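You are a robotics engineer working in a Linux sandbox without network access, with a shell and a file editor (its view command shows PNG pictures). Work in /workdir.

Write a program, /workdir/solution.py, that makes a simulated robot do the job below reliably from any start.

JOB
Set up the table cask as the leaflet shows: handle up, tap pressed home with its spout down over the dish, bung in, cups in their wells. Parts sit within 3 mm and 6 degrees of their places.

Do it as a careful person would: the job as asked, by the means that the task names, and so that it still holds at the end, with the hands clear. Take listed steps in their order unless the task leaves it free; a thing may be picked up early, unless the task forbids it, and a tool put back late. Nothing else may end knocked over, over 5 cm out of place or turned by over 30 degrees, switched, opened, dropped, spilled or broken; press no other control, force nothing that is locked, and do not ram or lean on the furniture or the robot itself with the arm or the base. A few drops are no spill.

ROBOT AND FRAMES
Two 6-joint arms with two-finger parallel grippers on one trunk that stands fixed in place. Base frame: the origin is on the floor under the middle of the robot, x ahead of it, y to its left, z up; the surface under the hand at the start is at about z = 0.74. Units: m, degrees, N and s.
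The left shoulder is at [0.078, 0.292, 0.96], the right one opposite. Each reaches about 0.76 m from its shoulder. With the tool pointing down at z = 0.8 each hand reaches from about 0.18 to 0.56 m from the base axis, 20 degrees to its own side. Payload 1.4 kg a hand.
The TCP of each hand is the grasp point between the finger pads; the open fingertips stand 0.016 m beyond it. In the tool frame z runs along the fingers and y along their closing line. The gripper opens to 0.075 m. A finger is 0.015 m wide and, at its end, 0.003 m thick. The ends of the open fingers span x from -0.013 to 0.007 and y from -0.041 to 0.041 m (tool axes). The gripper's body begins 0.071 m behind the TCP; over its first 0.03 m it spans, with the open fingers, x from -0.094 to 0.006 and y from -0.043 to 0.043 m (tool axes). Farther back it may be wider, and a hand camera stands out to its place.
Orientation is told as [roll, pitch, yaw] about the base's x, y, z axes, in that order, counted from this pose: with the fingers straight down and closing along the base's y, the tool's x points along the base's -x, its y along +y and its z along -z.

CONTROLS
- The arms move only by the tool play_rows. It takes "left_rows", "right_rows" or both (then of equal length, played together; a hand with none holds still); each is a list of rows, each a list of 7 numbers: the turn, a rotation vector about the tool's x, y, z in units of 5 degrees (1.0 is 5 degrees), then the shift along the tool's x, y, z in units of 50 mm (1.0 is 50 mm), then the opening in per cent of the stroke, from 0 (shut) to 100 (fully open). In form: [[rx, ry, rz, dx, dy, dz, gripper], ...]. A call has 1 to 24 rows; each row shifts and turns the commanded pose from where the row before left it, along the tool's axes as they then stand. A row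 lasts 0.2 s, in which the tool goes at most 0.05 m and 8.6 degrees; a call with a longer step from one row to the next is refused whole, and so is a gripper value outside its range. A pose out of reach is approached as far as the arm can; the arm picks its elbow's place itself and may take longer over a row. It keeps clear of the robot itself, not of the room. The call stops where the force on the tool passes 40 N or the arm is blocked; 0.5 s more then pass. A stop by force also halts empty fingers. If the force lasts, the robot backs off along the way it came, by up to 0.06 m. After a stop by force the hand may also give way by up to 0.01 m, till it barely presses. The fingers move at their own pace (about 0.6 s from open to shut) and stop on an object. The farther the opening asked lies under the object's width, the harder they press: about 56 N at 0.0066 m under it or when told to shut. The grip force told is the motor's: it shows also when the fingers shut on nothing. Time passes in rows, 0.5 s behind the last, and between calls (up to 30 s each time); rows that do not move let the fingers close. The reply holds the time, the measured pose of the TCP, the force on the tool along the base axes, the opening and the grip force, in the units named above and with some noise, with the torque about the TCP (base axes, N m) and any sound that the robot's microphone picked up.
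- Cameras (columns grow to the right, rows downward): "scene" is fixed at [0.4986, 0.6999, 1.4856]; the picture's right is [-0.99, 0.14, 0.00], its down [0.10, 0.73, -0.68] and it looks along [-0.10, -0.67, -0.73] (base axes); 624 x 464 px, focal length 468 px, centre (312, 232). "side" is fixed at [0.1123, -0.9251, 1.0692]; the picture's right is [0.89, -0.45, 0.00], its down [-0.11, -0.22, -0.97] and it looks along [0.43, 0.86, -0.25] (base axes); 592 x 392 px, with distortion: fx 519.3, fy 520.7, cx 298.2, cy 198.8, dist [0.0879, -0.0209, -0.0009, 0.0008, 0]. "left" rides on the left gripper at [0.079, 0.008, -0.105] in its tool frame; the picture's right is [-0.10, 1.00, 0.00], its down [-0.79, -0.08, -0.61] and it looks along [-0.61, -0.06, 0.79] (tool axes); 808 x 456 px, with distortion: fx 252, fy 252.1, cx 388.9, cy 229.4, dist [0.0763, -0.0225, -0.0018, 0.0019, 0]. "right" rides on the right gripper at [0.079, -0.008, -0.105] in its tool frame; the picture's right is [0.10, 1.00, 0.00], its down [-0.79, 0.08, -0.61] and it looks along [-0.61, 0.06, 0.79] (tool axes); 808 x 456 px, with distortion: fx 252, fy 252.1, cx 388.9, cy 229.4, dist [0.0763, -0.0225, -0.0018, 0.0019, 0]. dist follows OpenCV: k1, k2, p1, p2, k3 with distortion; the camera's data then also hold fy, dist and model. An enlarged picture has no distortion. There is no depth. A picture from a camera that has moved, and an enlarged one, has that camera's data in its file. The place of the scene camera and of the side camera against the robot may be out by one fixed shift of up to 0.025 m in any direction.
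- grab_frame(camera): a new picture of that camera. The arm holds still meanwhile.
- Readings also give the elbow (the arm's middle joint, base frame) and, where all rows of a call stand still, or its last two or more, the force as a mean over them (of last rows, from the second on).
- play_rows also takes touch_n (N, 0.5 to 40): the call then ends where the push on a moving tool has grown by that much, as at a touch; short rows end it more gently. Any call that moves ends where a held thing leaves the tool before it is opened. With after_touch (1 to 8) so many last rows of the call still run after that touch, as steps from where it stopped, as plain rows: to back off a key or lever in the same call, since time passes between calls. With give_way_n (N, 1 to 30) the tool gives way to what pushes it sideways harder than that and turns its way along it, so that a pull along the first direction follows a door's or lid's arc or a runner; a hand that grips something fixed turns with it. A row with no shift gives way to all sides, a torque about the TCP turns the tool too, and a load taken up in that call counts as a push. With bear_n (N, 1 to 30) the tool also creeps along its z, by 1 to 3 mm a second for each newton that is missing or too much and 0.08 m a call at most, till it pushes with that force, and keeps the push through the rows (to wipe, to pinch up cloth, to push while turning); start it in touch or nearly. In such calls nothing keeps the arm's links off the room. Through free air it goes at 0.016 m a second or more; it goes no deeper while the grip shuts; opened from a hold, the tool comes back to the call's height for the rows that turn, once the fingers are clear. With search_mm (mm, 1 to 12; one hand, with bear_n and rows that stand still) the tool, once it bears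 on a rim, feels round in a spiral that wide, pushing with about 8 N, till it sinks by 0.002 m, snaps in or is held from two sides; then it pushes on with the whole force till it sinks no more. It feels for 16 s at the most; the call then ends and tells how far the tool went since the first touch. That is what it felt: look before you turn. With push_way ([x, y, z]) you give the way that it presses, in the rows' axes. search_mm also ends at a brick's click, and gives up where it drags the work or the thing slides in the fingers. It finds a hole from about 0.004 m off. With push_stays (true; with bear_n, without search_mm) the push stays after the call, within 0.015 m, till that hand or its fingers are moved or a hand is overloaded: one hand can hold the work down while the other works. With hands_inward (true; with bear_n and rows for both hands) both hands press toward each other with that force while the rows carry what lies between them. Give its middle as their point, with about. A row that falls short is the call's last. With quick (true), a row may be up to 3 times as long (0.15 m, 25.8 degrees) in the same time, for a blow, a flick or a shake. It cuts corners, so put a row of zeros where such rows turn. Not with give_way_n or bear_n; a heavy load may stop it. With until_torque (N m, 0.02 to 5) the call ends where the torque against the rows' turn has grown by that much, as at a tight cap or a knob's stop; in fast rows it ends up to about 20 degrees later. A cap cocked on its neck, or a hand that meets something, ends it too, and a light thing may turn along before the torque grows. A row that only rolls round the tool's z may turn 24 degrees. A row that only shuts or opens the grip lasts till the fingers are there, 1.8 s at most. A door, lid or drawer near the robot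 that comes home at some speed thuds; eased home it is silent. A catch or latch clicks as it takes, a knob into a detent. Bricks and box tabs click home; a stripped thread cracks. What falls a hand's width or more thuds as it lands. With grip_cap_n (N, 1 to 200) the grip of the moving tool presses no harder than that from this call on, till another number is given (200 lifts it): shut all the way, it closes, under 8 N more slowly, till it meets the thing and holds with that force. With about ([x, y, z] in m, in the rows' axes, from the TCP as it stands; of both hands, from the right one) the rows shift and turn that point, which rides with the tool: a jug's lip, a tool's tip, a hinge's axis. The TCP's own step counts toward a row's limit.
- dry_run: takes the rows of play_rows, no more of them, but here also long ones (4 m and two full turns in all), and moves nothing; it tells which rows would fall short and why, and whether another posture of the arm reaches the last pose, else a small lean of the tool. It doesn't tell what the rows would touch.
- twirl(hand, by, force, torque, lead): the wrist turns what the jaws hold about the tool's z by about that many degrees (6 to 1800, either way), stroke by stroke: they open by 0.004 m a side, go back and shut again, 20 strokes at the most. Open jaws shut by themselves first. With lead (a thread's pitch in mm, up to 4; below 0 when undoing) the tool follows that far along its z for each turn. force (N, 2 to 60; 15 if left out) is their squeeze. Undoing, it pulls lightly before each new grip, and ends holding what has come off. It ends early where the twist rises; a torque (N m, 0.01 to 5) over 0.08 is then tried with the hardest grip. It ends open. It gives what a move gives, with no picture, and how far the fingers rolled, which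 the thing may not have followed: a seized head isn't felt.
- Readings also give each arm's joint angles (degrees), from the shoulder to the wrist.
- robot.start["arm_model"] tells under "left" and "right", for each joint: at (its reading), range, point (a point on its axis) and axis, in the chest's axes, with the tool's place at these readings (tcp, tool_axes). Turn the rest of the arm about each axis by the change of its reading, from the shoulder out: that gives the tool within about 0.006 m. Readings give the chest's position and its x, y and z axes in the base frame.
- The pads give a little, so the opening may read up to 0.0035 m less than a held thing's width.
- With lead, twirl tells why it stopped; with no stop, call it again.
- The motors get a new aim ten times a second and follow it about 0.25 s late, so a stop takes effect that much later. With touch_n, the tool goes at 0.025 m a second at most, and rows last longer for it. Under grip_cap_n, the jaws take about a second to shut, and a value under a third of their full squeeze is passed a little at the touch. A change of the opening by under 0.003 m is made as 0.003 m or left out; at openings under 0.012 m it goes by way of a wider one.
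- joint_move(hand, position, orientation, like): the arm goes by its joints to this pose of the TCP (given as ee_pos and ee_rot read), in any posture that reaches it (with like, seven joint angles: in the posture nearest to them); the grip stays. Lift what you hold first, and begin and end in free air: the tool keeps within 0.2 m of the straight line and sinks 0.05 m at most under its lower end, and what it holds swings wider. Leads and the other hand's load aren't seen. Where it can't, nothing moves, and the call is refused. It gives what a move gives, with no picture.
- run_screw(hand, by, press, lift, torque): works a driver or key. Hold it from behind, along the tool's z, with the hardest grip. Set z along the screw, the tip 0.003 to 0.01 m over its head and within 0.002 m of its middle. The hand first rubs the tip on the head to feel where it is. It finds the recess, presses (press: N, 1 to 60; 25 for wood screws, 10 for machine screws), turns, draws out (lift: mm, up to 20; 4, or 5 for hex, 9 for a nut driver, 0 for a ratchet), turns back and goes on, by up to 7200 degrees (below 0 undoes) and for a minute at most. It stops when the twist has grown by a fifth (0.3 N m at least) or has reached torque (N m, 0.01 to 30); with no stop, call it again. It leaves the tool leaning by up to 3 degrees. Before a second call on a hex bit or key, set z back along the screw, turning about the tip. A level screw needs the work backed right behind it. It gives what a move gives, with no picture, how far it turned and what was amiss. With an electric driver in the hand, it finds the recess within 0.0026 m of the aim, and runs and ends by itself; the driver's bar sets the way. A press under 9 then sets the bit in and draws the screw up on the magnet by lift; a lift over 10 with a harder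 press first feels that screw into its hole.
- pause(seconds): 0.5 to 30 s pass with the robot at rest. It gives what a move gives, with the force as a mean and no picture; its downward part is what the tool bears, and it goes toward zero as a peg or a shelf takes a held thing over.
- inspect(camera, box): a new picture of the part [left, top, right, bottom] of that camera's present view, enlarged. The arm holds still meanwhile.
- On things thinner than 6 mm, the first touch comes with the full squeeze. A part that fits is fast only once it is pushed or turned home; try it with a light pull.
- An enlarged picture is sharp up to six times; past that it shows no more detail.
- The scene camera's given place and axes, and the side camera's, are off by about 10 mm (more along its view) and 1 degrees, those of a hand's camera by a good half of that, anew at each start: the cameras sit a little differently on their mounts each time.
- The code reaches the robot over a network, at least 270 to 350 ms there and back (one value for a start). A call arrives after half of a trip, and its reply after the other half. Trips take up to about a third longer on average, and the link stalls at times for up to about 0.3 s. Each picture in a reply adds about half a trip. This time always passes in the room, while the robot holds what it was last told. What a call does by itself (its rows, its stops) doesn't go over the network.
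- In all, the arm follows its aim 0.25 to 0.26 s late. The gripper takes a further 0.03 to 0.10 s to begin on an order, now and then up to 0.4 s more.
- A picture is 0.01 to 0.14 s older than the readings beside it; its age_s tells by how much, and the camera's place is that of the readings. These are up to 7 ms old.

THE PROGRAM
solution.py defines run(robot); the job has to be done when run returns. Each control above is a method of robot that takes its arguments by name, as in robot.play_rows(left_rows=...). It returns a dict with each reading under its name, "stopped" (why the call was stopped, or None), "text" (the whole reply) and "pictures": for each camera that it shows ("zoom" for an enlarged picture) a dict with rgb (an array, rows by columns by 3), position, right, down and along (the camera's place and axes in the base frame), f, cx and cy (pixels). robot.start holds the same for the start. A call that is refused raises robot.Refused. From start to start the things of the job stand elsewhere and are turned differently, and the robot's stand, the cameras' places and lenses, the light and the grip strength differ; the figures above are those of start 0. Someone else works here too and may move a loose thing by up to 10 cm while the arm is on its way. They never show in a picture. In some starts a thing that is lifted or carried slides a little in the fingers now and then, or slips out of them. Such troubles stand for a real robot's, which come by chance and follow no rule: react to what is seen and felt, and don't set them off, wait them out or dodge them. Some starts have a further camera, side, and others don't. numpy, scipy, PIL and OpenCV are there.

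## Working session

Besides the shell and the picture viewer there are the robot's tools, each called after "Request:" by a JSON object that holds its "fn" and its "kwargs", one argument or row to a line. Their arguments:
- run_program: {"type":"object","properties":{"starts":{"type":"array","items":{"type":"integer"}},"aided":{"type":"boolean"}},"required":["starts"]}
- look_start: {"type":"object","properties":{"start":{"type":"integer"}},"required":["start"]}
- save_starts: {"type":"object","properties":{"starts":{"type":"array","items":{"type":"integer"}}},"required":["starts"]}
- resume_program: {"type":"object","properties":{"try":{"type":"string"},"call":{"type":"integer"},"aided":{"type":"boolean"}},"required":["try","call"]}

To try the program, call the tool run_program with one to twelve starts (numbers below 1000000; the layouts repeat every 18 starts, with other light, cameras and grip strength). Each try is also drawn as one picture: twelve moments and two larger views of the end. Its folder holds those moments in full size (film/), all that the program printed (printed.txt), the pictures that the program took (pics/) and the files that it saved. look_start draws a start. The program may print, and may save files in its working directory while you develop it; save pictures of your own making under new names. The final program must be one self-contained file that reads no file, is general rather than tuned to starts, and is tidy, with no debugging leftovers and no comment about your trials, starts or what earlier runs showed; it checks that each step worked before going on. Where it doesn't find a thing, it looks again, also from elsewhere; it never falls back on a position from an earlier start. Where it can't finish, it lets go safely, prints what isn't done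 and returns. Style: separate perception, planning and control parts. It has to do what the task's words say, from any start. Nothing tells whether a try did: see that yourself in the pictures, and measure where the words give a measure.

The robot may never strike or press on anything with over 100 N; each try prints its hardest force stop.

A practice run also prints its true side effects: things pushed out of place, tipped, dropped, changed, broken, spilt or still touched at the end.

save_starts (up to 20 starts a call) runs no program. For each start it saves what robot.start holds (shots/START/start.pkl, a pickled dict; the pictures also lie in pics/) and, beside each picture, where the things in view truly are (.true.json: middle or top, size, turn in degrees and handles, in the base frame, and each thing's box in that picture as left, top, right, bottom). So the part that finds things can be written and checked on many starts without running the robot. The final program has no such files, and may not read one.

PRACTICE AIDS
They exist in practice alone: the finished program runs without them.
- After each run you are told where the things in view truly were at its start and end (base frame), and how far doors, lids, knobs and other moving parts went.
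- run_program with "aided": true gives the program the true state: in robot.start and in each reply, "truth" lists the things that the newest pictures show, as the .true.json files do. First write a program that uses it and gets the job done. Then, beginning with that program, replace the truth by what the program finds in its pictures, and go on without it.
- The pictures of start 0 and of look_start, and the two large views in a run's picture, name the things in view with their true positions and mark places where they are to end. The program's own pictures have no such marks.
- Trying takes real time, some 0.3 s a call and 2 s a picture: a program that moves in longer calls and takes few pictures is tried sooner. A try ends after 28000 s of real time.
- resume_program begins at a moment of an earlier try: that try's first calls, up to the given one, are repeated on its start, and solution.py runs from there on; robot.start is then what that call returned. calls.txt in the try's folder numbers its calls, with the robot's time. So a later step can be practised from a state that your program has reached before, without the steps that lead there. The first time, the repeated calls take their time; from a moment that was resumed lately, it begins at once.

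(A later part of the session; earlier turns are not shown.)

```bash
cd /workdir; cat src/40_world.py src/45_eyes.py
```

```text
# ======================================================================================
# Perception: one Kalman filter for where the cameras, the hands and the things truly are
# ======================================================================================

class Guess:
    """An uncertain pose. slope tells its small motion for each number of the filter."""

    __array_ufunc__ = None

    def __init__(self, T, slope):
        self.T, self.slope = T, slope

    def __matmul__(self, other):
        if isinstance(other, Guess):
            return Guess(self.T @ other.T, adjoint(inverse(other.T)) @ self.slope + other.slope)
        return Guess(self.T @ other, adjoint(inverse(other)) @ self.slope)

    def inverse(self):
        return Guess(inverse(self.T), -adjoint(self.T) @ self.slope)


class Block:
    """Six numbers of the filter, which correct a pose or six joint angles."""

    def __init__(self, value, first):
        self.value = value
        self.span = slice(first, first + 6)
        self.slope = np.eye(6, Filter.SIZE, first)

    def guess(self):
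        return Guess(self.value, self.slope)

    def correct(self, step):
        self.value = self.value @ twist_pose(step) if self.value.ndim == 2 else self.value + step


class Filter:
    SIZE = 6 * 28
    FIT_FLOOR = spread(0.12, 0.06)

    def __init__(self):
        self.cov = np.zeros((self.SIZE, self.SIZE))
        self.blocks = []

    def add(self, value, cov):
        self.blocks.append(Block(value, 6 * len(self.blocks)))
        self.reset(self.blocks[-1], value, cov)
        return self.blocks[-1]

    def reset(self, block, value, cov):
        block.value = value
        self.cov[block.span] = self.cov[:, block.span] = 0
        self.cov[block.span, block.span] = cov

    def assign(self, block, guess):
        rows = guess.slope @ self.cov
        block.value = guess.T
        self.cov[block.span], self.cov[:, block.span] = rows, rows.T
        self.cov[block.span, block.span] = rows @ guess.slope.T

    def loosen(self, block, cov):
        self.cov[block.span, block.span] += cov

    def fade(self, block, kept, deviation):
        """Keeps a share of each of a block's numbers and lets the rest be drawn anew."""
        block.value = block.value * kept
        self.cov[block.span] *= kept[:, None]
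        self.cov[:, block.span] *= kept
        self.loosen(block, np.diag((1 - kept ** 2) * deviation ** 2))

    def save(self):
        return self.cov.copy(), [block.value for block in self.blocks]

    def restore(self, state):
        self.cov = state[0].copy()
        for block, value in zip(self.blocks, state[1]):
            block.value = value

    def cov_of(self, guess):
        return guess.slope @ self.cov @ guess.slope.T

    def learn(self, guess, T, weight, pull=np.zeros(6)):
        """Takes in that the guessed pose was found at T, with weight and pull as in Fit."""
        damp = np.linalg.inv(np.eye(6) + weight @ self.FIT_FLOOR)
        pull = damp @ (weight @ pose_twist(inverse(guess.T) @ T) + pull)
        weight = damp @ weight
        shared = self.cov @ guess.slope.T
        gain = shared @ np.linalg.inv(np.eye(6) + weight @ guess.slope @ shared)
        step = gain @ pull
        self.cov -= gain @ weight @ shared.T
        self.cov = (self.cov + self.cov.T) / 2
        for block in self.blocks:
            block.correct(step[block.span])


LEANS = pose(turn(np.concatenate([[np.zeros(3)]] + [BEVELS * a * DEG for a in (0.5, 1, 2, 3, 4.5, 6)])))


class Limb:
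    """What is known about one arm: its readings, and how its true pose differs from them.

    aim are the joint angles that the motors were last told. Under a motor's torque its link stands
    off the reading, by some backlash (play) and in proportion to the torque (give).
    """

    PLAY_TORQUE = np.array([0.17, 0.17, 0.17, 0.06, 0.04, 0.04])
    WANDER = np.array([0.08, 0.06, 0.06, 0.14, 0.14, 0.1]) * DEG

    def __init__(self, name, filter_, start):
        def angles(values, deviations):
            return filter_.add(np.array(values) * DEG, np.diag(np.array(deviations) * DEG) ** 2)

        self.name, self.filter = name, filter_
        self.sign = 1 if name == 'right' else -1
        points = start['arm_model'][name]['point']
        self.root = shift(np.round(np.add(start['chest position'], [*points[0][:2], points[1][2]]), 3))
        self.base = filter_.add(self.root @ at(3, 0, 0) @ spin(Y, -0.9 * DEG),
                                spread((9, 6, 3), (0.25, 0.25, 0.3)))
        self.zero = angles([0, 0.35, 0.25, 0, 0, 0], [0.5, 0.4, 0.4, 2.2, 2, 2.4])
        self.play = angles([0.25, 0, 0, 0.1, 0.13, 0.06], [0.1, 0.03, 0.03, 0.05, 0.06, 0.05])
        self.give = angles([0.02, 0.045, 0.01, 0.25, 0.24, 0.2], [0.02, 0.02, 0.02, 0.12, 0.12, 0.12])
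        self.wander = angles(np.zeros(6), self.WANDER / DEG)
        self.held = None
        self.aim = self.reading = self.read(start)
        self.torques = own_weight(link_frames(self.reading))
        self.opening = start[name + '_grip_width']

    def read_tool(self, reply):
        R = Rotation.from_euler('xyz', reply[self.name + '_ee_rot'], degrees=True).as_matrix()
        return pose(R * [-1, 1, -1], reply[self.name + '_ee_pos'])

    def read(self, reply):
        """Joint angles as read, made finer with the reading of the tool's place."""
        a = reply[self.name + '_joint angles']
        q = np.array([self.sign * a[0], a[1], a[3], a[4], self.sign * (a[5] - 90), self.sign * a[6]]) * DEG
        frames = self.root @ link_frames(q)
        J = jacobian(frames, frames[6, :3, 3])[:3]
        miss = np.subtract(reply[self.name + '_ee_pos'], frames[6, :3, 3])
        return q + J.T @ np.linalg.solve(J @ J.T + 0.05 ** 2 * np.eye(3), miss)

    def note(self, reply):
        reading = self.read(reply)
        torques = own_weight(link_frames(reading)) - STIFFNESS * (self.aim - reading)
        change = (norm(reading - self.reading) / (40 * DEG)
                  + (self.sag(torques) - self.sag(self.torques)) ** 2 / (0.5 * DEG) ** 2)
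        self.filter.fade(self.wander, np.exp(-change), self.WANDER)
        self.reading, self.torques = reading, torques
        self.opening = reply[self.name + '_grip_width']

    def sag(self, torques):
        return self.give.value * torques + self.play.value * np.tanh(torques / self.PLAY_TORQUE)

    def error(self, torques):
        """True joint angles less their readings, while the motors bear these torques."""
        return self.zero.value + self.wander.value + self.sag(torques)

    @property
    def q(self):
        return self.reading + self.error(self.torques)

    def frames(self, q=None):
        return self.base.value @ link_frames(self.q if q is None else q)

    @property
    def T(self):
        return self.frames()[6]

    def guess(self):
        frames = link_frames(self.q)
        J = adjoint(pose(frames[6, :3, :3].T)) @ jacobian(frames, frames[6, :3, 3])
        slope = (self.zero.slope + self.wander.slope + self.torques[:, None] * self.give.slope
                 + np.tanh(self.torques / self.PLAY_TORQUE)[:, None] * self.play.slope)
        return self.base.guess() @ Guess(frames[6], J @ slope)

    def solve(self, tool):
        """True joint angles for true tool poses."""
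        return joint_angles(inverse(self.base.value) @ tool)

    def margin(self, q):
        """How far the joints are from their limits; below zero where q can't be reached.

        The last degrees of the elbow count less, since they add so little reach.
        """
        q = q - self.zero.value
        bend = q[..., 2] - JOINT_LOW[2]
        reserve = 0.28 * bend * (abs(bend) + 10 * DEG)
        return np.nan_to_num(np.minimum(np.minimum(q - JOINT_LOW, JOINT_HIGH - q).min(-1), reserve), nan=-1)

    def reach(self, tools, point=np.zeros(3)):
        """Joint angles for tool poses, which lean a little about a point where they have to."""
        q = self.solve(tools[..., None, :, :] @ shift(point) @ LEANS @ shift(-point))
        first = np.argmax(self.margin(q) > 0, -1)
        return np.take_along_axis(q, first[..., None, None], -2)[..., 0, :]


class Thing:
    """A thing whose place is given from its base: the room (None), a hand, or a thing that bears it."""

    def __init__(self, kind, filter_):
        self.kind, self.filter = kind, filter_
        self.place = filter_.add(np.eye(4), np.zeros((6, 6)))
        self.known = False
        self.base = None

    def guess(self):
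        return self.place.guess() if self.base is None else self.base.guess() @ self.place.guess()

    @property
    def T(self):
        return self.place.value if self.base is None else self.base.T @ self.place.value

    @property
    def middle(self):
        return apply(self.T, self.kind.middle)

    @property
    def limb(self):
        return self.base if isinstance(self.base, Limb) else None

    def goes_with(self, other):
        return other in (self, self.base) or isinstance(self.base, Thing) and self.base.goes_with(other)

    def own_cov(self, T, shifts, turns):
        """Covariance of a motion about the middle along the axes that T is given in."""
        A = adjoint(inverse(T) @ shift(apply(T, self.kind.middle)))
        cov = A @ spread(shifts, turns) @ A.T
        if self.kind.round:
            cov[5] = cov[:, 5] = 0
        return cov

    def put(self, T, shifts, turns):
        """Starts afresh from the pose T; the deviations are in millimetres and degrees."""
        self.set_on(None)
        self.known = True
        self.filter.reset(self.place, T, self.own_cov(T, shifts, turns))

    def mount(self, base, place, shifts, turns):
        """Starts afresh from a place on the thing base."""
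        self.set_on(base)
        self.known = base.known
        self.filter.reset(self.place, place, self.own_cov(place, shifts, turns))

    def loosen(self, shift_, turn_):
        """Allows for a move of about so many millimetres and degrees.

        On the table it is a level one, and a large one in a hand keeps between the jaws.
        """
        shifts, turns = ((1, 1, 0.05), (0.05, 0.05, 1)) if self.base is None else (1, 1)
        if self.limb and shift_ > 4:
            shifts, turns = (1, 0.2, 1), (0.4, 1.5, 0.4)
        self.filter.loosen(self.place, self.own_cov(self.place.value, np.multiply(shift_, shifts),
                                                    np.multiply(turn_, turns)))

    def set_on(self, base):
        guess = self.guess()
        self.filter.assign(self.place, guess if base is None else base.guess().inverse() @ guess)
        if self.limb:
            self.limb.held = None
        self.base = base
        if self.limb:
            self.limb.held = self


class Camera:
    def __init__(self, name, data, filter_, limb=None, limb_told=np.eye(4)):
        self.name, self.limb = name, limb
        self.size = np.array(data['rgb'].shape[1::-1])
        self.f, self.centre = data['f'], np.array([data['cx'], data['cy']])
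        self.bend = data.get('dist', (0, 0))[:2]
        told = inverse(limb_told) @ Picture(data).told
        self.mount = filter_.add(told, spread(5, 0.5) if limb else spread((16, 16, 20), 0.8))

    def guess(self):
        return self.mount.guess() if self.limb is None else self.limb.guess() @ self.mount.guess()

    @property
    def T(self):
        return self.mount.value if self.limb is None else self.limb.T @ self.mount.value

    def pixels(self, points):
        """Where points in the camera's frame are in its whole picture."""
        xy = points[..., :2] / np.maximum(points[..., 2:], 0.01)
        r2 = np.minimum(np.sum(xy ** 2, -1, keepdims=True), 3)
        return xy * (1 + self.bend[0] * r2 + self.bend[1] * r2 ** 2) * self.f + self.centre

    def holds(self, points):
        pixels = self.pixels(points)
        return np.all((pixels > 0) & (pixels < self.size), -1) & (points[..., 2] > 0.03)

    def box_around(self, points):
        """The least sharp box of the picture's own shape around points in the camera's frame."""
        pixels = np.clip(self.pixels(points), 0, self.size)
        low, high = pixels.min(0), pixels.max(0)
        size = np.floor(self.size * np.clip(((high - low) / self.size).max(), 1 / 6, 1))
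        corner = np.floor(np.clip((low + high - size) / 2, 0, self.size - size))
        return [int(v) for v in (*corner, *(corner + size))]


class World:
    KIT = [PLINTH, LEAFLET, CASK, RACK, BLOCK, SADDLE, SADDLE, CUP, CUP, CUP, CUP, DISH, TAP, BUNG]

    def __init__(self, start):
        self.filter = Filter()
        self.limbs = [Limb(name, self.filter, start) for name in ('left', 'right')]
        self.hand_cameras = {limb: Camera(limb.name, start['pictures'][limb.name], self.filter, limb,
                                          limb.read_tool(start)) for limb in self.limbs}
        self.fixed_cameras = [Camera(name, start['pictures'][name], self.filter)
                              for name in ('scene', 'side') if name in start['pictures']]
        self.cameras = self.fixed_cameras + list(self.hand_cameras.values())
        self.things = [Thing(kind, self.filter) for kind in self.KIT]
        for saddle, place in zip(self.all(SADDLE), RACK_SEATS):
            saddle.mount(self.one(RACK), place, 0.3, 1)

    def all(self, kind):
        return [thing for thing in self.things if thing.kind is kind]

    def one(self, kind):
        return self.all(kind)[0]

    def known(self):
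        return [thing for thing in self.things if thing.known]

    def riders(self, thing):
        """All that a thing or a hand bears."""
        return [other for other in self.things if other is not thing and other.goes_with(thing)]

    @contextlib.contextmanager
    def imagined(self):
        """Within this, things can be put elsewhere in thought."""
        state, bases = self.filter.save(), [(thing.base, thing.known) for thing in self.things]
        held = [limb.held for limb in self.limbs]
        try:
            yield
        finally:
            self.filter.restore(state)
            for thing, (base, known) in zip(self.things, bases):
                thing.base, thing.known = base, known
            for limb, thing in zip(self.limbs, held):
                limb.held = thing

    def other(self, limb):
        return self.limbs[self.limbs[0] is limb]

    def screens(self, camera, view=None):
        """A function that gives all that stands before the camera, one thing left out.

        With view, a hand camera's pose, its own arm is left out too.
        """
        C = inverse(camera.T if view is None else view)
        triangles = {thing: apply(C @ thing.T, thing.kind.mesh.triangles) for thing in self.known()}
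        triangles[TRUNK] = apply(C, TRUNK.mesh.triangles)
        balls = []
        for limb in self.limbs:
            own = limb is camera.limb
            frames = C @ limb.frames()
            hand = finger_mesh(limb.opening + 2 * MM * (limb.held is not None)) + CARRIAGE
            triangles[limb] = apply(inverse(camera.mount.value) if own else frames[6], hand.triangles)
            if not own or view is None:
                balls.append(np.c_[ball_centres(frames), BALL_RADII][BALL_LINKS < (3 if own else 7)])

        def screen(thing=None):
            return Screen(np.concatenate([t for key, t in triangles.items() if key is not thing]),
                          np.concatenate(balls))
        return screen


# ======================================================================================
# Perception: measuring things that are about where they are thought to be
# ======================================================================================

GOOD_MATCH, SURE_MATCH = 0.6, 0.82
UPSETS = [(0.03, 0.03), (2, 2), (8, 12)]
LANDMARKS = (PLINTH, CASK, SADDLE)
CUBE = np.array(list(itertools.product((-1, 1), repeat=3)))


class Eyes:
    def __init__(self, robot, world):
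        self.robot, self.world, self.filter = robot, world, world.filter
        self.rng = np.random.default_rng(0)

    def zoom(self, camera, points=None):
        """A picture of these points of the room, or of all that the camera sees."""
        box_ = [0, 0, *map(int, camera.size)]
        if points is not None:
            box_ = camera.box_around(apply(inverse(camera.T), points))
        return Picture(self.robot.inspect(camera=camera.name, box=box_)['pictures']['zoom'])

    def find_mount(self, limb):
        """Learns how the hand's camera sits from the edges of its own empty fingers."""
        camera = self.world.hand_cameras[limb]
        fingers = finger_mesh(limb.opening, FINGER[3:])
        reach = apply(limb.T, fingers.ends.reshape(-1, 3))
        picture = self.zoom(camera, np.concatenate([reach + corner * 12 * MM for corner in CUBE]))
        guess = camera.mount.guess().inverse()
        fit = fit_mesh(fingers, picture, guess.T, self.filter.cov_of(guess), None, self.rng)
        if fit and fit.match > GOOD_MATCH:
            self.filter.learn(guess, fit.T, fit.weight / 4, fit.pull / 4)
            return True
        return False

    def outline(self, thing, camera, picture, screen):
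        """The thing's outline in a picture, or None where too little of it is in sight."""
        T = inverse(camera.T) @ thing.T
        points = apply(T, thing.kind.points)
        if not np.any(picture.holds(picture.project(points)) & (points[:, 2] > 0)):
            return None
        outline = Outline(thing.kind.mesh, T, picture, screen)
        enough = outline.length > 90 and outline.share > (0.3 if thing.kind.radius < 0.04 else 0.08)
        return outline if enough else None

    def measure(self, thing, shots):
        """Learns from a thing in some pictures. Gives how well it then matches them, or None."""
        for camera, picture in shots:
            screen = self.world.screens(camera)(thing)
            if self.outline(thing, camera, picture, screen):
                guess = camera.guess().inverse() @ thing.guess()
                fit = fit_mesh(thing.kind.mesh, picture, guess.T, self.filter.cov_of(guess), screen, self.rng)
                if fit and fit.match > GOOD_MATCH:
                    self.filter.learn(guess, fit.T, fit.weight, fit.pull)
        matches, weights = [], []
        for camera, picture in shots:
            outline = self.outline(thing, camera, picture, self.world.screens(camera)(thing))
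            if outline:
                matches.append(edge_match(picture, outline))
                weights.append(min(outline.length, 600))
        return float(np.average(matches, weights=weights)) if matches else None

    def track(self, thing, shots, upsets):
        """Measures a thing that may have been upset by one of these (millimetres, degrees)."""
        before = kept = self.filter.save()
        best = 0
        for upset in upsets:
            self.filter.restore(before)
            thing.loosen(*upset)
            match = self.measure(thing, shots)
            if match is None:
                break
            if match > max(best + 0.04, GOOD_MATCH):
                best, kept = match, self.filter.save()
            if best > SURE_MATCH:
                break
        self.filter.restore(kept)
        return best if best or match is not None else None

    def in_sight(self, camera, thing, view=None):
        """The share of a thing that a camera sees, or would see from the pose view."""
        points = apply(inverse(camera.T if view is None else view) @ thing.T, thing.kind.points)
        return np.mean(camera.holds(points) & ~self.world.screens(camera, view)(thing).hides(points))

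    def shots(self, thing, spot=None, cameras=None):
        """A close picture of a thing, and of the point spot, from each camera that sees the thing."""
        shots = []
        for camera in self.world.cameras if cameras is None else cameras:
            if self.in_sight(camera, thing) > 0.15:
                guess = camera.guess().inverse() @ thing.guess()
                rim = 14 * MM + 2.5 * np.sqrt(np.trace(self.filter.cov_of(guess)[:3, :3]))
                points = apply(thing.T, thing.kind.points)
                if spot is not None:
                    points = np.r_[points, spot + CUBE * 12 * MM]
                shots.append((camera, self.zoom(camera, np.concatenate([points + c * rim for c in unit(CUBE)]))))
        return shots

    def look(self, thing, **options):
        """Measures a thing and the large ones about it. Gives those that don't match their places."""
        shots = self.shots(thing, **options)
        others = [other for other in self.world.known() if other.kind in LANDMARKS and not other.goes_with(thing)]
        strayed = [other for other in others if self.track(other, shots, UPSETS[:2]) == 0]
        return [thing] * (self.track(thing, shots, UPSETS) == 0) + strayed

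    def doubt(self, thing, base=None, point=(0, 0, 0)):
        """Covariance of a point of a thing, in the room's axes, as against the thing base."""
        guess = thing.guess() @ shift(point)
        R = guess.T[:3, :3]
        if base is not None:
            guess = base.guess().inverse() @ guess
        return R @ self.filter.cov_of(guess)[:3, :3] @ R.T
```

```bash
cd /workdir; cat src/30_edges.py src/50_finder.py
```

```text
# ======================================================================================
# Perception: fitting a mesh to the edges in one picture
# ======================================================================================

EDGE_NOISE = 0.12
EDGE_CLEAR = 0.25
EDGE_WAYS = 8


class Picture:
    """An undistorted picture with its lens data; points are in the camera's frame."""

    def __init__(self, data):
        self.rgb = data['rgb']
        self.f = float(data['f'])
        self.centre = np.array([data['cx'], data['cy']]) - 0.5
        self.size = np.array(self.rgb.shape[1::-1])
        self.told = pose(np.c_[data['right'], data['down'], data['along']], data['position'])
        self.levels = {}
        self.gaps = None

    def project(self, points):
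        return points[..., :2] / np.maximum(points[..., 2:], 1e-4) * self.f + self.centre

    def ray(self, pixels):
        xy = (np.asarray(pixels, float) - self.centre) / self.f
        return np.concatenate([xy, np.ones_like(xy[..., :1])], -1)

    def holds(self, pixels, margin=0):
        return np.all((pixels >= margin) & (pixels <= self.size - 1 - margin), -1)

    def smooth(self, sigma):
        """Blurred picture on a scale that gives edges in the shade their due weight."""
        if sigma not in self.levels:
            blurred = cv2.GaussianBlur(self.rgb.astype(np.float32), (0, 0), sigma)
            self.levels[sigma] = 2 * np.sqrt(blurred + 12)
        return self.levels[sigma]

    def edge_gaps(self):
        """Distance of each pixel from a faint and from a clear edge, for each edge direction."""
        if self.gaps is None:
            image = self.smooth(1.2)
            gx, gy = (cv2.Sobel(image, cv2.CV_32F, k, 1 - k, scale=1 / 8) for k in (1, 0))
            xx, yy, xy = (gx * gx).sum(-1), (gy * gy).sum(-1), (gx * gy).sum(-1)
            way = 0.5 * np.arctan2(2 * xy, xx - yy)
            strength = np.sqrt(np.hypot(xx - yy, 2 * xy))
            dx, dy = ((strength * trig(way) * 1000).astype(np.int16) for trig in (np.cos, np.sin))
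            thin = cv2.Canny(dx, dy, 150, 300, L2gradient=True) > 0
            self.gaps = np.empty((EDGE_WAYS, *thin.shape, 2), np.float32)
            for k in range(EDGE_WAYS):
                fits = thin & (np.cos(2 * (way - k * np.pi / EDGE_WAYS)) > np.cos(2 * 22 * DEG))
                for level, edges in enumerate((fits, fits & (strength > 0.6))):
                    self.gaps[k, ..., level] = cv2.distanceTransform(
                        (~edges).astype(np.uint8), cv2.DIST_L2, 3)
        return self.gaps


def lookup(image, pixels):
    flat = np.asarray(pixels, np.float32).reshape(len(pixels), -1, 2)
    values = cv2.remap(image, flat, None, cv2.INTER_LINEAR, borderMode=cv2.BORDER_REPLICATE)
    return values.reshape(pixels.shape[:-1] + image.shape[2:])


class Screen:
    """What stands before a camera: triangles and balls, in the camera's frame."""

    def __init__(self, triangles=(), balls=()):
        triangles = np.reshape(triangles, (-1, 3, 3))
        a, b, c = triangles[:, 0], triangles[:, 1], triangles[:, 2]
        cones = np.stack([np.cross(b, c), np.cross(c, a), np.cross(a, b)], 1)
        volume = np.sum(cones[:, 0] * a, -1)
        facing = volume < -1e-14
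        self.cones = (cones[facing] / volume[facing, None, None]).astype(np.float32)
        self.balls = np.reshape(balls, (-1, 4))

    def hides(self, points):
        hidden = np.zeros(len(points), bool)
        if not len(points):
            return hidden
        distance = norm(points)
        if len(self.cones):
            near = (points * (1 - 0.7 * MM / distance)[:, None]).astype(np.float32)
            a, b, c = (self.cones[:, k] @ near.T for k in range(3))
            hidden |= np.any((np.minimum(np.minimum(a, b), c) > 0) & (a + b + c > 1), 0)
        if len(self.balls):
            along = self.balls[:, :3] @ (points / distance[:, None]).T
            aside = np.sum(self.balls[:, :3] ** 2, -1)[:, None] - along ** 2
            hidden |= np.any((aside < self.balls[:, 3:] ** 2) & (along > 0) & (along < distance), 0)
        return hidden


class Outline:
    """Evenly spread points on those edges of a mesh that a camera sees.

    T is the mesh's pose in the camera's frame. slope tells how each point's pixel moves with a
    small motion [shift, turn] of the mesh in its own frame.
    """

    def __init__(self, mesh, T, picture, screen=None, count=260):
        ends = apply(T, mesh.ends)
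        facing = np.einsum('eij,ej->ei', mesh.normals @ T[:3, :3].T, ends.mean(1)) < 0
        shows = np.where(mesh.crease, facing.any(1), facing[:, 0] != facing[:, 1])
        lines = np.flatnonzero(shows & (ends[..., 2].min(1) > 0.02))
        pixels = picture.project(ends[lines])
        way = pixels[:, 1] - pixels[:, 0]
        total = np.r_[0, np.cumsum(norm(way))]
        own = Screen(apply(T, mesh.triangles))
        spacing = max(total[-1] / count, 1.5)
        for again in (True, False):
            at = np.arange(spacing / 2, total[-1], spacing)
            k = np.searchsorted(total, at) - 1
            part = (at - total[k]) / (total[k + 1] - total[k])
            points = ends[lines[k], 0] + (ends[lines[k], 1] - ends[lines[k], 0]) * part[:, None]
            keep = ~own.hides(points)
            unhidden = max(keep.sum(), 1)
            keep &= picture.holds(picture.project(points), 3)
            if screen is not None:
                keep[keep] = ~screen.hides(points[keep])
            if not again or keep.sum() > count / 2 or spacing < 2:
                break
            spacing = max(1.5, spacing * max(keep.sum() / count, 0.2))
        self.share = keep.sum() / unhidden
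        self.length = keep.sum() * spacing
        self.line, self.part = lines[k[keep]], part[keep]
        self.rim = facing[self.line, 0] != facing[self.line, 1]
        self.points = points[keep]
        self.local = apply(inverse(T), self.points)
        self.pixels = picture.project(self.points)
        self.along = unit(way[k[keep]])
        self.across = self.along[:, ::-1] * [1, -1]
        depth = self.points[:, 2, None, None]
        lens = np.concatenate([np.broadcast_to(np.eye(2), (len(depth), 2, 2)),
                               -self.points[:, :2, None] / depth], 2) * picture.f / depth
        moved = lens @ T[:3, :3]
        self.slope = np.concatenate([moved, np.cross(self.local[:, None], moved)], 2)
        self.slope_across = np.einsum('ni,nij->nj', self.across, self.slope)

    def __len__(self):
        return len(self.points)


def edge_peaks(picture, outline, reach, keep=4):
    """Offsets and strengths of the clearest edges across each outline point."""
    steps = np.arange(-reach - 2, reach + 3)
    grid = (outline.pixels[:, None, None] + steps[:, None, None] * outline.across[:, None, None]
            + np.array([-2, 0, 2])[:, None] * outline.along[:, None, None])
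    values = lookup(picture.smooth(0.9), grid)
    profile = values.mean(2)
    across = norm(profile[:, 2:] - profile[:, :-2]) / 2
    along = norm(values[:, 1:-1, 2] - values[:, 1:-1, 0]) / 4
    left, mid, right = across[:, :-2], across[:, 1:-1], across[:, 2:]
    peak = (mid >= left) & (mid > right) & (mid > 1.5 * along[:, 1:-1])
    offset = steps[2:-2] + 0.5 * (right - left) / np.maximum(2 * mid - left - right, 1e-6)
    strength = np.where(peak, np.clip(mid - EDGE_NOISE, 0, None), 0)
    strength = strength / (strength + EDGE_CLEAR)
    best = np.argsort(-strength * np.exp(-0.5 * (steps[2:-2] / (reach + 1)) ** 2), 1)[:, :keep]
    return (np.where(np.take_along_axis(peak, best, 1), np.take_along_axis(offset, best, 1), 0),
            np.take_along_axis(strength, best, 1))


def edge_match(picture, outline):
    """The share of an outline that lies on edges of the picture."""
    offset, strength = edge_peaks(picture, outline, 4)
    width = max(1.2, 0.25 * MM * picture.f / np.median(outline.points[:, 2]))
    return np.mean((strength * np.exp(-0.5 * (offset / width) ** 2)).max(1) > 0.15)


def root_of(cov):
    values, vectors = np.linalg.eigh(cov)
    return vectors * np.sqrt(np.clip(values, 0, None))


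def rough_motions(picture, outline, cov, rng):
    """The few motions, likely under cov, that best lay the outline on the picture's edges."""
    root = root_of(cov)
    pick = np.unique(np.linspace(0, len(outline) - 1, 90).astype(int))
    slope = outline.slope[pick] @ root
    sway, axes = np.linalg.eigh(np.einsum('nki,nkj->ij', slope, slope) / len(pick))
    sway = np.sqrt(np.clip(sway, 1e-9, None))
    if sway[-1] < 1.2:
        return [np.zeros(6)]
    slope = (slope @ axes).reshape(-1, 6).T.astype(np.float32)
    across = outline.across[pick]
    way = np.round(np.arctan2(across[:, 1], across[:, 0]) * EDGE_WAYS / np.pi).astype(int) % EDGE_WAYS
    gaps = picture.edge_gaps()

    def scores(draws, slack):
        pixels = outline.pixels[pick] + (draws.astype(np.float32) @ slope).reshape(len(draws), -1, 2)
        inside = picture.holds(pixels)
        u, v = np.moveaxis(np.round(pixels * inside[..., None]).astype(int), -1, 0)
        near = np.clip(1 - gaps[way, v, u] / slack, 0, 1).mean(-1)
        return np.where(inside, near, 0.15).mean(1) - 0.004 * np.sum(draws ** 2, 1)

    slack = max(3.0, min(0.5 * sway[-1], 0.12 * norm(outline.pixels.std(0))), 0.12 * sway[-1])
    draws = rng.normal(size=(5000, 6)) * np.where(sway > slack / 3, 1.4, 0)
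    draws[0] = 0
    while True:
        order = np.argsort(-scores(draws, slack))[:600]
        seeds = []
        for draw in draws[order]:
            if not seeds or norm((np.array(seeds) - draw) * sway).min() > slack:
                seeds.append(draw)
                if len(seeds) == 16:
                    break
        if slack <= 3:
            return [root @ axes @ seed for seed in seeds[:3]]
        spread = np.minimum(0.5 * slack / sway, 0.6)
        draws = np.concatenate([seeds, np.repeat(seeds, 120, 0)
                                + rng.normal(size=(120 * len(seeds), 6)) * spread])
        slack = max(3.0, slack * 0.6)


class Fit:
    """A mesh's pose in a camera's frame, drawn from a guess on to the picture's edges.

    match is the share of the outline that lies on edges. weight and pull are what the edges alone
    say about a further small motion d: weight @ d = pull.
    """

    def __init__(self, mesh, picture, guess, cov, screen, motion):
        self.T = guess @ twist_pose(motion)
        self.match = self.merit = 0
        stiffness = np.linalg.inv(cov + np.diag([1e-10] * 3 + [1e-8] * 3))
        for reach, widths in ((8, (4, 3, 2, 1.5)), (5, (2, 1.5, 1)), (3, (1.2, 1))):
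            self.outline = outline = Outline(mesh, self.T, picture, screen)
            if len(outline) < 12:
                return
            offset, strength = edge_peaks(picture, outline, reach)
            J = outline.slope_across
            noise = np.hypot(0.45, 0.1 * MM * picture.f / np.median(outline.points[:, 2]))
            trust = min(1, min(40, outline.length / 12) / len(outline)) / noise ** 2
            away = pose_twist(inverse(guess) @ self.T)
            step = np.zeros(6)
            for width in widths:
                miss = offset - (J @ step)[:, None]
                odds = strength * np.exp(-0.5 * (miss / (width * max(1, noise))) ** 2)
                k = np.arange(len(J)), odds.argmax(1)
                w = odds[k] / (odds[k] + 0.2) * trust
                self.weight = (J.T * w) @ J
                self.pull = (J.T * w) @ offset[k]
                step = np.linalg.solve(self.weight + stiffness, self.pull - stiffness @ away)
            self.T = self.T @ twist_pose(step)
            self.pull = self.pull - self.weight @ step
        self.support = odds[k]
        self.miss = offset[k] - J @ step
        self.match = float(np.mean(odds[k] > 0.15))
        self.surprise = float((away + step) @ stiffness @ (away + step))
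        self.merit = float(odds[k].mean()) - 0.004 * self.surprise


def fit_mesh(mesh, picture, guess, cov, screen, rng):
    """The best Fit near the guess, or None where too little of the mesh is in sight."""
    outline = Outline(mesh, guess, picture, screen)
    if len(outline) < 12:
        return None
    fits = [Fit(mesh, picture, guess, cov, screen, motion)
            for motion in rough_motions(picture, outline, cov, rng)]
    return max((fit for fit in fits if fit.match), key=lambda fit: fit.merit, default=None)


# ======================================================================================
# Perception: finding things anywhere on the table
# ======================================================================================

TABLE_AREA = np.array([(0.13, -0.66), (0.93, 0.66)])
FOUND_MATCH = 0.7
SMALL = 45 * MM


def directions(count):
    z = np.linspace(-1, 1, count + 2)[1:-1]
    a = np.arange(count) * np.pi * (3 - 5 ** 0.5)
    return np.c_[np.sqrt(1 - z * z) * np.cos(a), np.sqrt(1 - z * z) * np.sin(a), z]


class Sketch:
    """A mesh's outline as seen from all round: for each direction, points and their tangents."""

    VIEWS = directions(200)
    COUNT = 64

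    def __init__(self, mesh):
        self.mesh = mesh
        corners = mesh.triangles.reshape(-1, 3)
        self.middle = (corners.min(0) + corners.max(0)) / 2
        self.radius = norm(corners - self.middle).max()
        distance = 0.5 + self.radius
        paper = Picture(dict(rgb=np.zeros((400, 400, 3)), f=150 * distance / self.radius, cx=200, cy=200,
                             right=X, down=Y, along=Z, position=np.zeros(3)))
        points, tangents = [], []
        for view in self.VIEWS:
            outline = Outline(mesh, inverse(frame(-view, (0.3, 0.9, 0.1), self.middle + distance * view)), paper)
            pick = np.linspace(0, len(outline) - 1, self.COUNT).astype(int)
            points.append(outline.local[pick])
            tangents.append(unit(np.diff(mesh.ends[outline.line[pick]], axis=1)[:, 0]))
        self.points, self.tangents = np.float32(points), np.float32(tangents)


class View:
    """A picture made ready for the search; hidden marks what the arms and tall known things cover."""

    def __init__(self, world, camera, picture, sought):
        self.camera, self.picture, self.C = camera, picture, inverse(camera.T)
        self.hidden = np.zeros(picture.size[::-1], np.uint8)
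        shapes = [(thing.T, solid.corners) for thing in world.known() for solid in thing.kind.solids
                  if not thing.goes_with(sought) and thing.kind not in (PLINTH, RACK)]
        for limb in world.limbs:
            shapes += [(limb.T, solid.corners) for solid in finger_solids(round(limb.opening / MM))]
            if limb is not camera.limb:
                shapes += [(shift(centre), BEVELS * radius)
                           for centre, radius in zip(ball_centres(limb.frames()), BALL_RADII)]
        for T, corners in shapes:
            points = apply(self.C @ T, corners)
            if points[:, 2].min() > 0.01:
                hull = cv2.convexHull(np.clip(picture.project(points), -9000, 9000).astype(np.int32))
                cv2.fillConvexPoly(self.hidden, hull, 1)
        self.hidden = cv2.dilate(self.hidden, np.ones((5, 5), np.uint8)) > 0

    def places(self, points):
        """Rows and columns of points in the camera's frame, and which of them are in sight."""
        pixels = self.picture.project(points)
        inside = self.picture.holds(pixels) & (points[..., 2] > 0.02)
        u, v = np.moveaxis((pixels * inside[..., None] + 0.5).astype(int), -1, 0)
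        return v, u, inside & ~self.hidden[v, u]

    def near_edges(self, points, reach):
        """Which points of the room have an edge within reach."""
        points = apply(self.C, points)
        v, u, seen = self.places(points)
        return seen & (self.picture.edge_gaps()[:, v, u, 1].min(0) < reach * self.picture.f / points[:, 2] + 2)

    def scores(self, sketch, poses, slack):
        """How well the sketch lies on edges, give or take slack, in each of these poses."""
        T = (self.C @ poses).astype(np.float32)
        view = np.argmax((inverse(T)[:, :3, 3] - sketch.middle) @ sketch.VIEWS.T, 1)
        points = apply(T, sketch.points[view])
        tangents = sketch.tangents[view] @ np.swapaxes(T[:, :3, :3], 1, 2)
        along = tangents[..., :2] - points[..., :2] * tangents[..., 2:] / points[..., 2:]
        way = np.round(np.arctan2(-along[..., 0], along[..., 1]) * EDGE_WAYS / np.pi).astype(int) % EDGE_WAYS
        v, u, seen = self.places(points)
        slack = np.maximum(slack * self.picture.f / points[..., 2:], 2)
        near, clutter = (np.clip(1 - self.picture.edge_gaps()[ways, v, u] / slack, 0, 1) @ [0.35, 0.65]
                         for ways in (way, (way + EDGE_WAYS // 2) % EDGE_WAYS))
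        return np.where(seen, near - 0.4 * clutter, 0.15).mean(1)


def distinct(poses, points, apart, count):
    """The first poses that put some points apart from where the poses before them do."""
    moved = apply(poses, points)
    open_ = np.ones(len(poses), bool)
    chosen = []
    while open_.any() and len(chosen) < count:
        chosen.append(np.argmax(open_))
        open_ &= norm(moved - moved[chosen[-1]]).max(1) > apart
    return chosen


class Finder:
    def __init__(self, world, eyes):
        self.world, self.eyes = world, eyes
        self.rng = np.random.default_rng(0)
        self.sketches = {}

    def sketch(self, thing):
        """The Sketch of a thing with all that it bears."""
        riders = self.world.riders(thing)
        places = [inverse(thing.T) @ rider.T for rider in riders]
        key = (thing.kind, *(tuple(np.round(T[:3, 3], 2)) for T in places))
        if key not in self.sketches:
            self.sketches[key] = Sketch(sum((rider.kind.mesh.moved(T) for rider, T in zip(riders, places)),
                                            thing.kind.mesh))
        return self.sketches[key]

    def rests(self, thing, sketch, view, area, count):
        """Random poses of a thing at rest in an area, on the table or on something flat."""
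        spots = np.c_[self.rng.uniform(*area, (4 * count, 2)), np.full(4 * count, TABLE_Z)]
        free = np.ones(len(spots), bool)
        for other in self.world.known():
            if not other.goes_with(thing) and not other.limb:
                local = apply(inverse(other.T), spots + 8 * MM * Z)
                covered = np.min([solid.box_distance(local) for solid in other.kind.solids], 0) < 0
                if other.kind in FLAT_TOPS and thing.kind.mass:
                    spots[covered, 2] += FLAT_TOPS[other.kind]
                else:
                    free &= ~covered
        if sketch.radius < 0.1:
            free &= view.near_edges(spots + sketch.radius / 2 * Z, sketch.radius / 2)
        spots = spots[free][:count]
        rests = np.array([shift(-apply(rest, sketch.middle) * [1, 1, 0]) @ rest for rest in thing.kind.rests])
        odds = np.where(np.arange(len(rests)) == 0, 1, 1 if thing.kind is TAP else 0.6)
        turns = self.rng.uniform(-1, 1, len(spots)) * (40 * DEG if thing.kind is LEAFLET else np.pi)
        return (pose(p=spots) @ spin(Z, turns)
                @ rests[self.rng.choice(len(rests), len(spots), p=odds / odds.sum())])

    def search(self, thing, view, area, count, keep, by_place):
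        """The poses in an area that best fit a view, with their scores; distinct in place or in pose."""
        sketch = self.sketch(thing)
        poses = self.rests(thing, sketch, view, area, count)
        if not len(poses):
            return []
        marks = sketch.middle + sketch.radius * np.array([Z, -Z] if thing.kind.round else [Z, -Z, X, Y])
        slack = np.clip(sketch.radius / 4, 5 * MM, 25 * MM)
        for seeds in (200, 100, 50, 30, 0):
            scores = np.concatenate([view.scores(sketch, part, slack)
                                     for part in np.array_split(poses, 1 + len(poses) // 4000)])
            order = np.argsort(-scores)[:3000]
            poses, scores = poses[order], scores[order]
            if seeds:
                best = poses[distinct(poses, marks, 1.5 * slack, seeds)]
                poses = np.repeat(best, 30, 0)
                jolt = self.rng.normal(size=(len(poses), 3)) * 0.6 * slack * (np.arange(len(poses)) % 30 > 0)[:, None]
                middle = pose(p=apply(poses, sketch.middle[None])[:, 0])
                poses = (pose(p=jolt * [1, 1, 0]) @ middle @ spin(Z, 1.5 * jolt[:, 2] / sketch.radius)
                         @ inverse(middle) @ poses)
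                slack *= 0.62
        chosen = distinct(poses, marks.mean(0, keepdims=True) if by_place else marks,
                          sketch.radius * (0.7 if by_place else 0.3), keep)
        return list(zip(poses[chosen], scores[chosen]))

    def fit(self, thing, T, camera, picture):
        """Puts a thing where a Fit from the pose T finds it. Gives the Fit, or None if it is poor."""
        thing.put(T, (3, 3, 0.3), (0.2, 0.2, 6))
        mesh = self.sketch(thing).mesh
        for rider in self.world.riders(thing):
            rider.known = False
        guess = camera.guess().inverse() @ thing.guess()
        fit = Fit(mesh, picture, guess.T, self.world.filter.cov_of(guess),
                  self.world.screens(camera)(thing), np.zeros(6))
        if fit.match < FOUND_MATCH or fit.outline.share < 0.4:
            return None
        thing.loosen(60, 30)
        self.world.filter.learn(camera.guess().inverse() @ thing.guess(), fit.T, fit.weight, fit.pull)
        for rider in self.world.riders(thing):
            rider.known = True
        return fit

    def identify(self, things, camera, middle):
        """Looks closely at a spot and tells which of the things is there, if any."""
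        radius = max(self.sketch(thing).radius for thing in things)
        picture = self.eyes.zoom(camera, middle + unit(CUBE) * (1.3 * radius + 25 * MM))
        area = middle[:2] + np.array([[-1], [1]]) * (20 * MM + 0.3 * radius)
        options = []
        for thing in things:
            for T, _ in self.search(thing, View(self.world, camera, picture, thing), area, 6000, 6, False):
                with self.world.imagined():
                    fit = self.fit(thing, T, camera, picture)
                if fit:
                    options.append((fit.merit, thing, T))
        options.sort(key=lambda option: -option[0])
        best, shots = (FOUND_MATCH, None, None), None
        for merit, thing, T in options[:5]:
            if merit > options[0][0] - 0.15:
                with self.world.imagined():
                    self.fit(thing, T, camera, picture)
                    others = [other for other in self.world.cameras if other is not camera]
                    shots = shots or [(camera, picture)] + self.eyes.shots(thing, cameras=others)
                    match = (self.eyes.track(thing, shots, UPSETS[:1]) or 0) + 0.3 * (merit - options[0][0])
                best = max(best, (match, thing, T), key=lambda option: option[0])
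        _, thing, T = best
        if thing:
            self.fit(thing, T, camera, picture)
            self.eyes.track(thing, shots, UPSETS[:1])
        return thing

    def sweep(self, camera, area=TABLE_AREA):
        """Searches one camera's view for all that is missing, the large things first."""
        picture = self.eyes.zoom(camera)
        for thing in self.world.known():
            if thing.kind in LANDMARKS:
                self.eyes.track(thing, [(camera, picture)], UPSETS[:1])
        empty = {}
        for thing in self.world.things:
            if thing.known or thing.base:
                continue
            small = thing.kind.radius < SMALL
            for T, _ in self.search(thing, View(self.world, camera, picture, thing), area, 30000,
                                    6 if small else 3, True):
                middle = apply(T, self.sketch(thing).middle)
                tried = empty.setdefault(small or thing.kind, [])
                if any(norm(middle - spot) < 15 * MM for spot in tried):
                    continue
                tried.append(middle)
                rivals = {other.kind: other for other in self.world.things[::-1]
                          if small and other.kind.radius < SMALL and not other.known and not other.base}
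                if self.identify(list({**rivals, thing.kind: thing}.values()), camera, middle) is thing:
                    break
```

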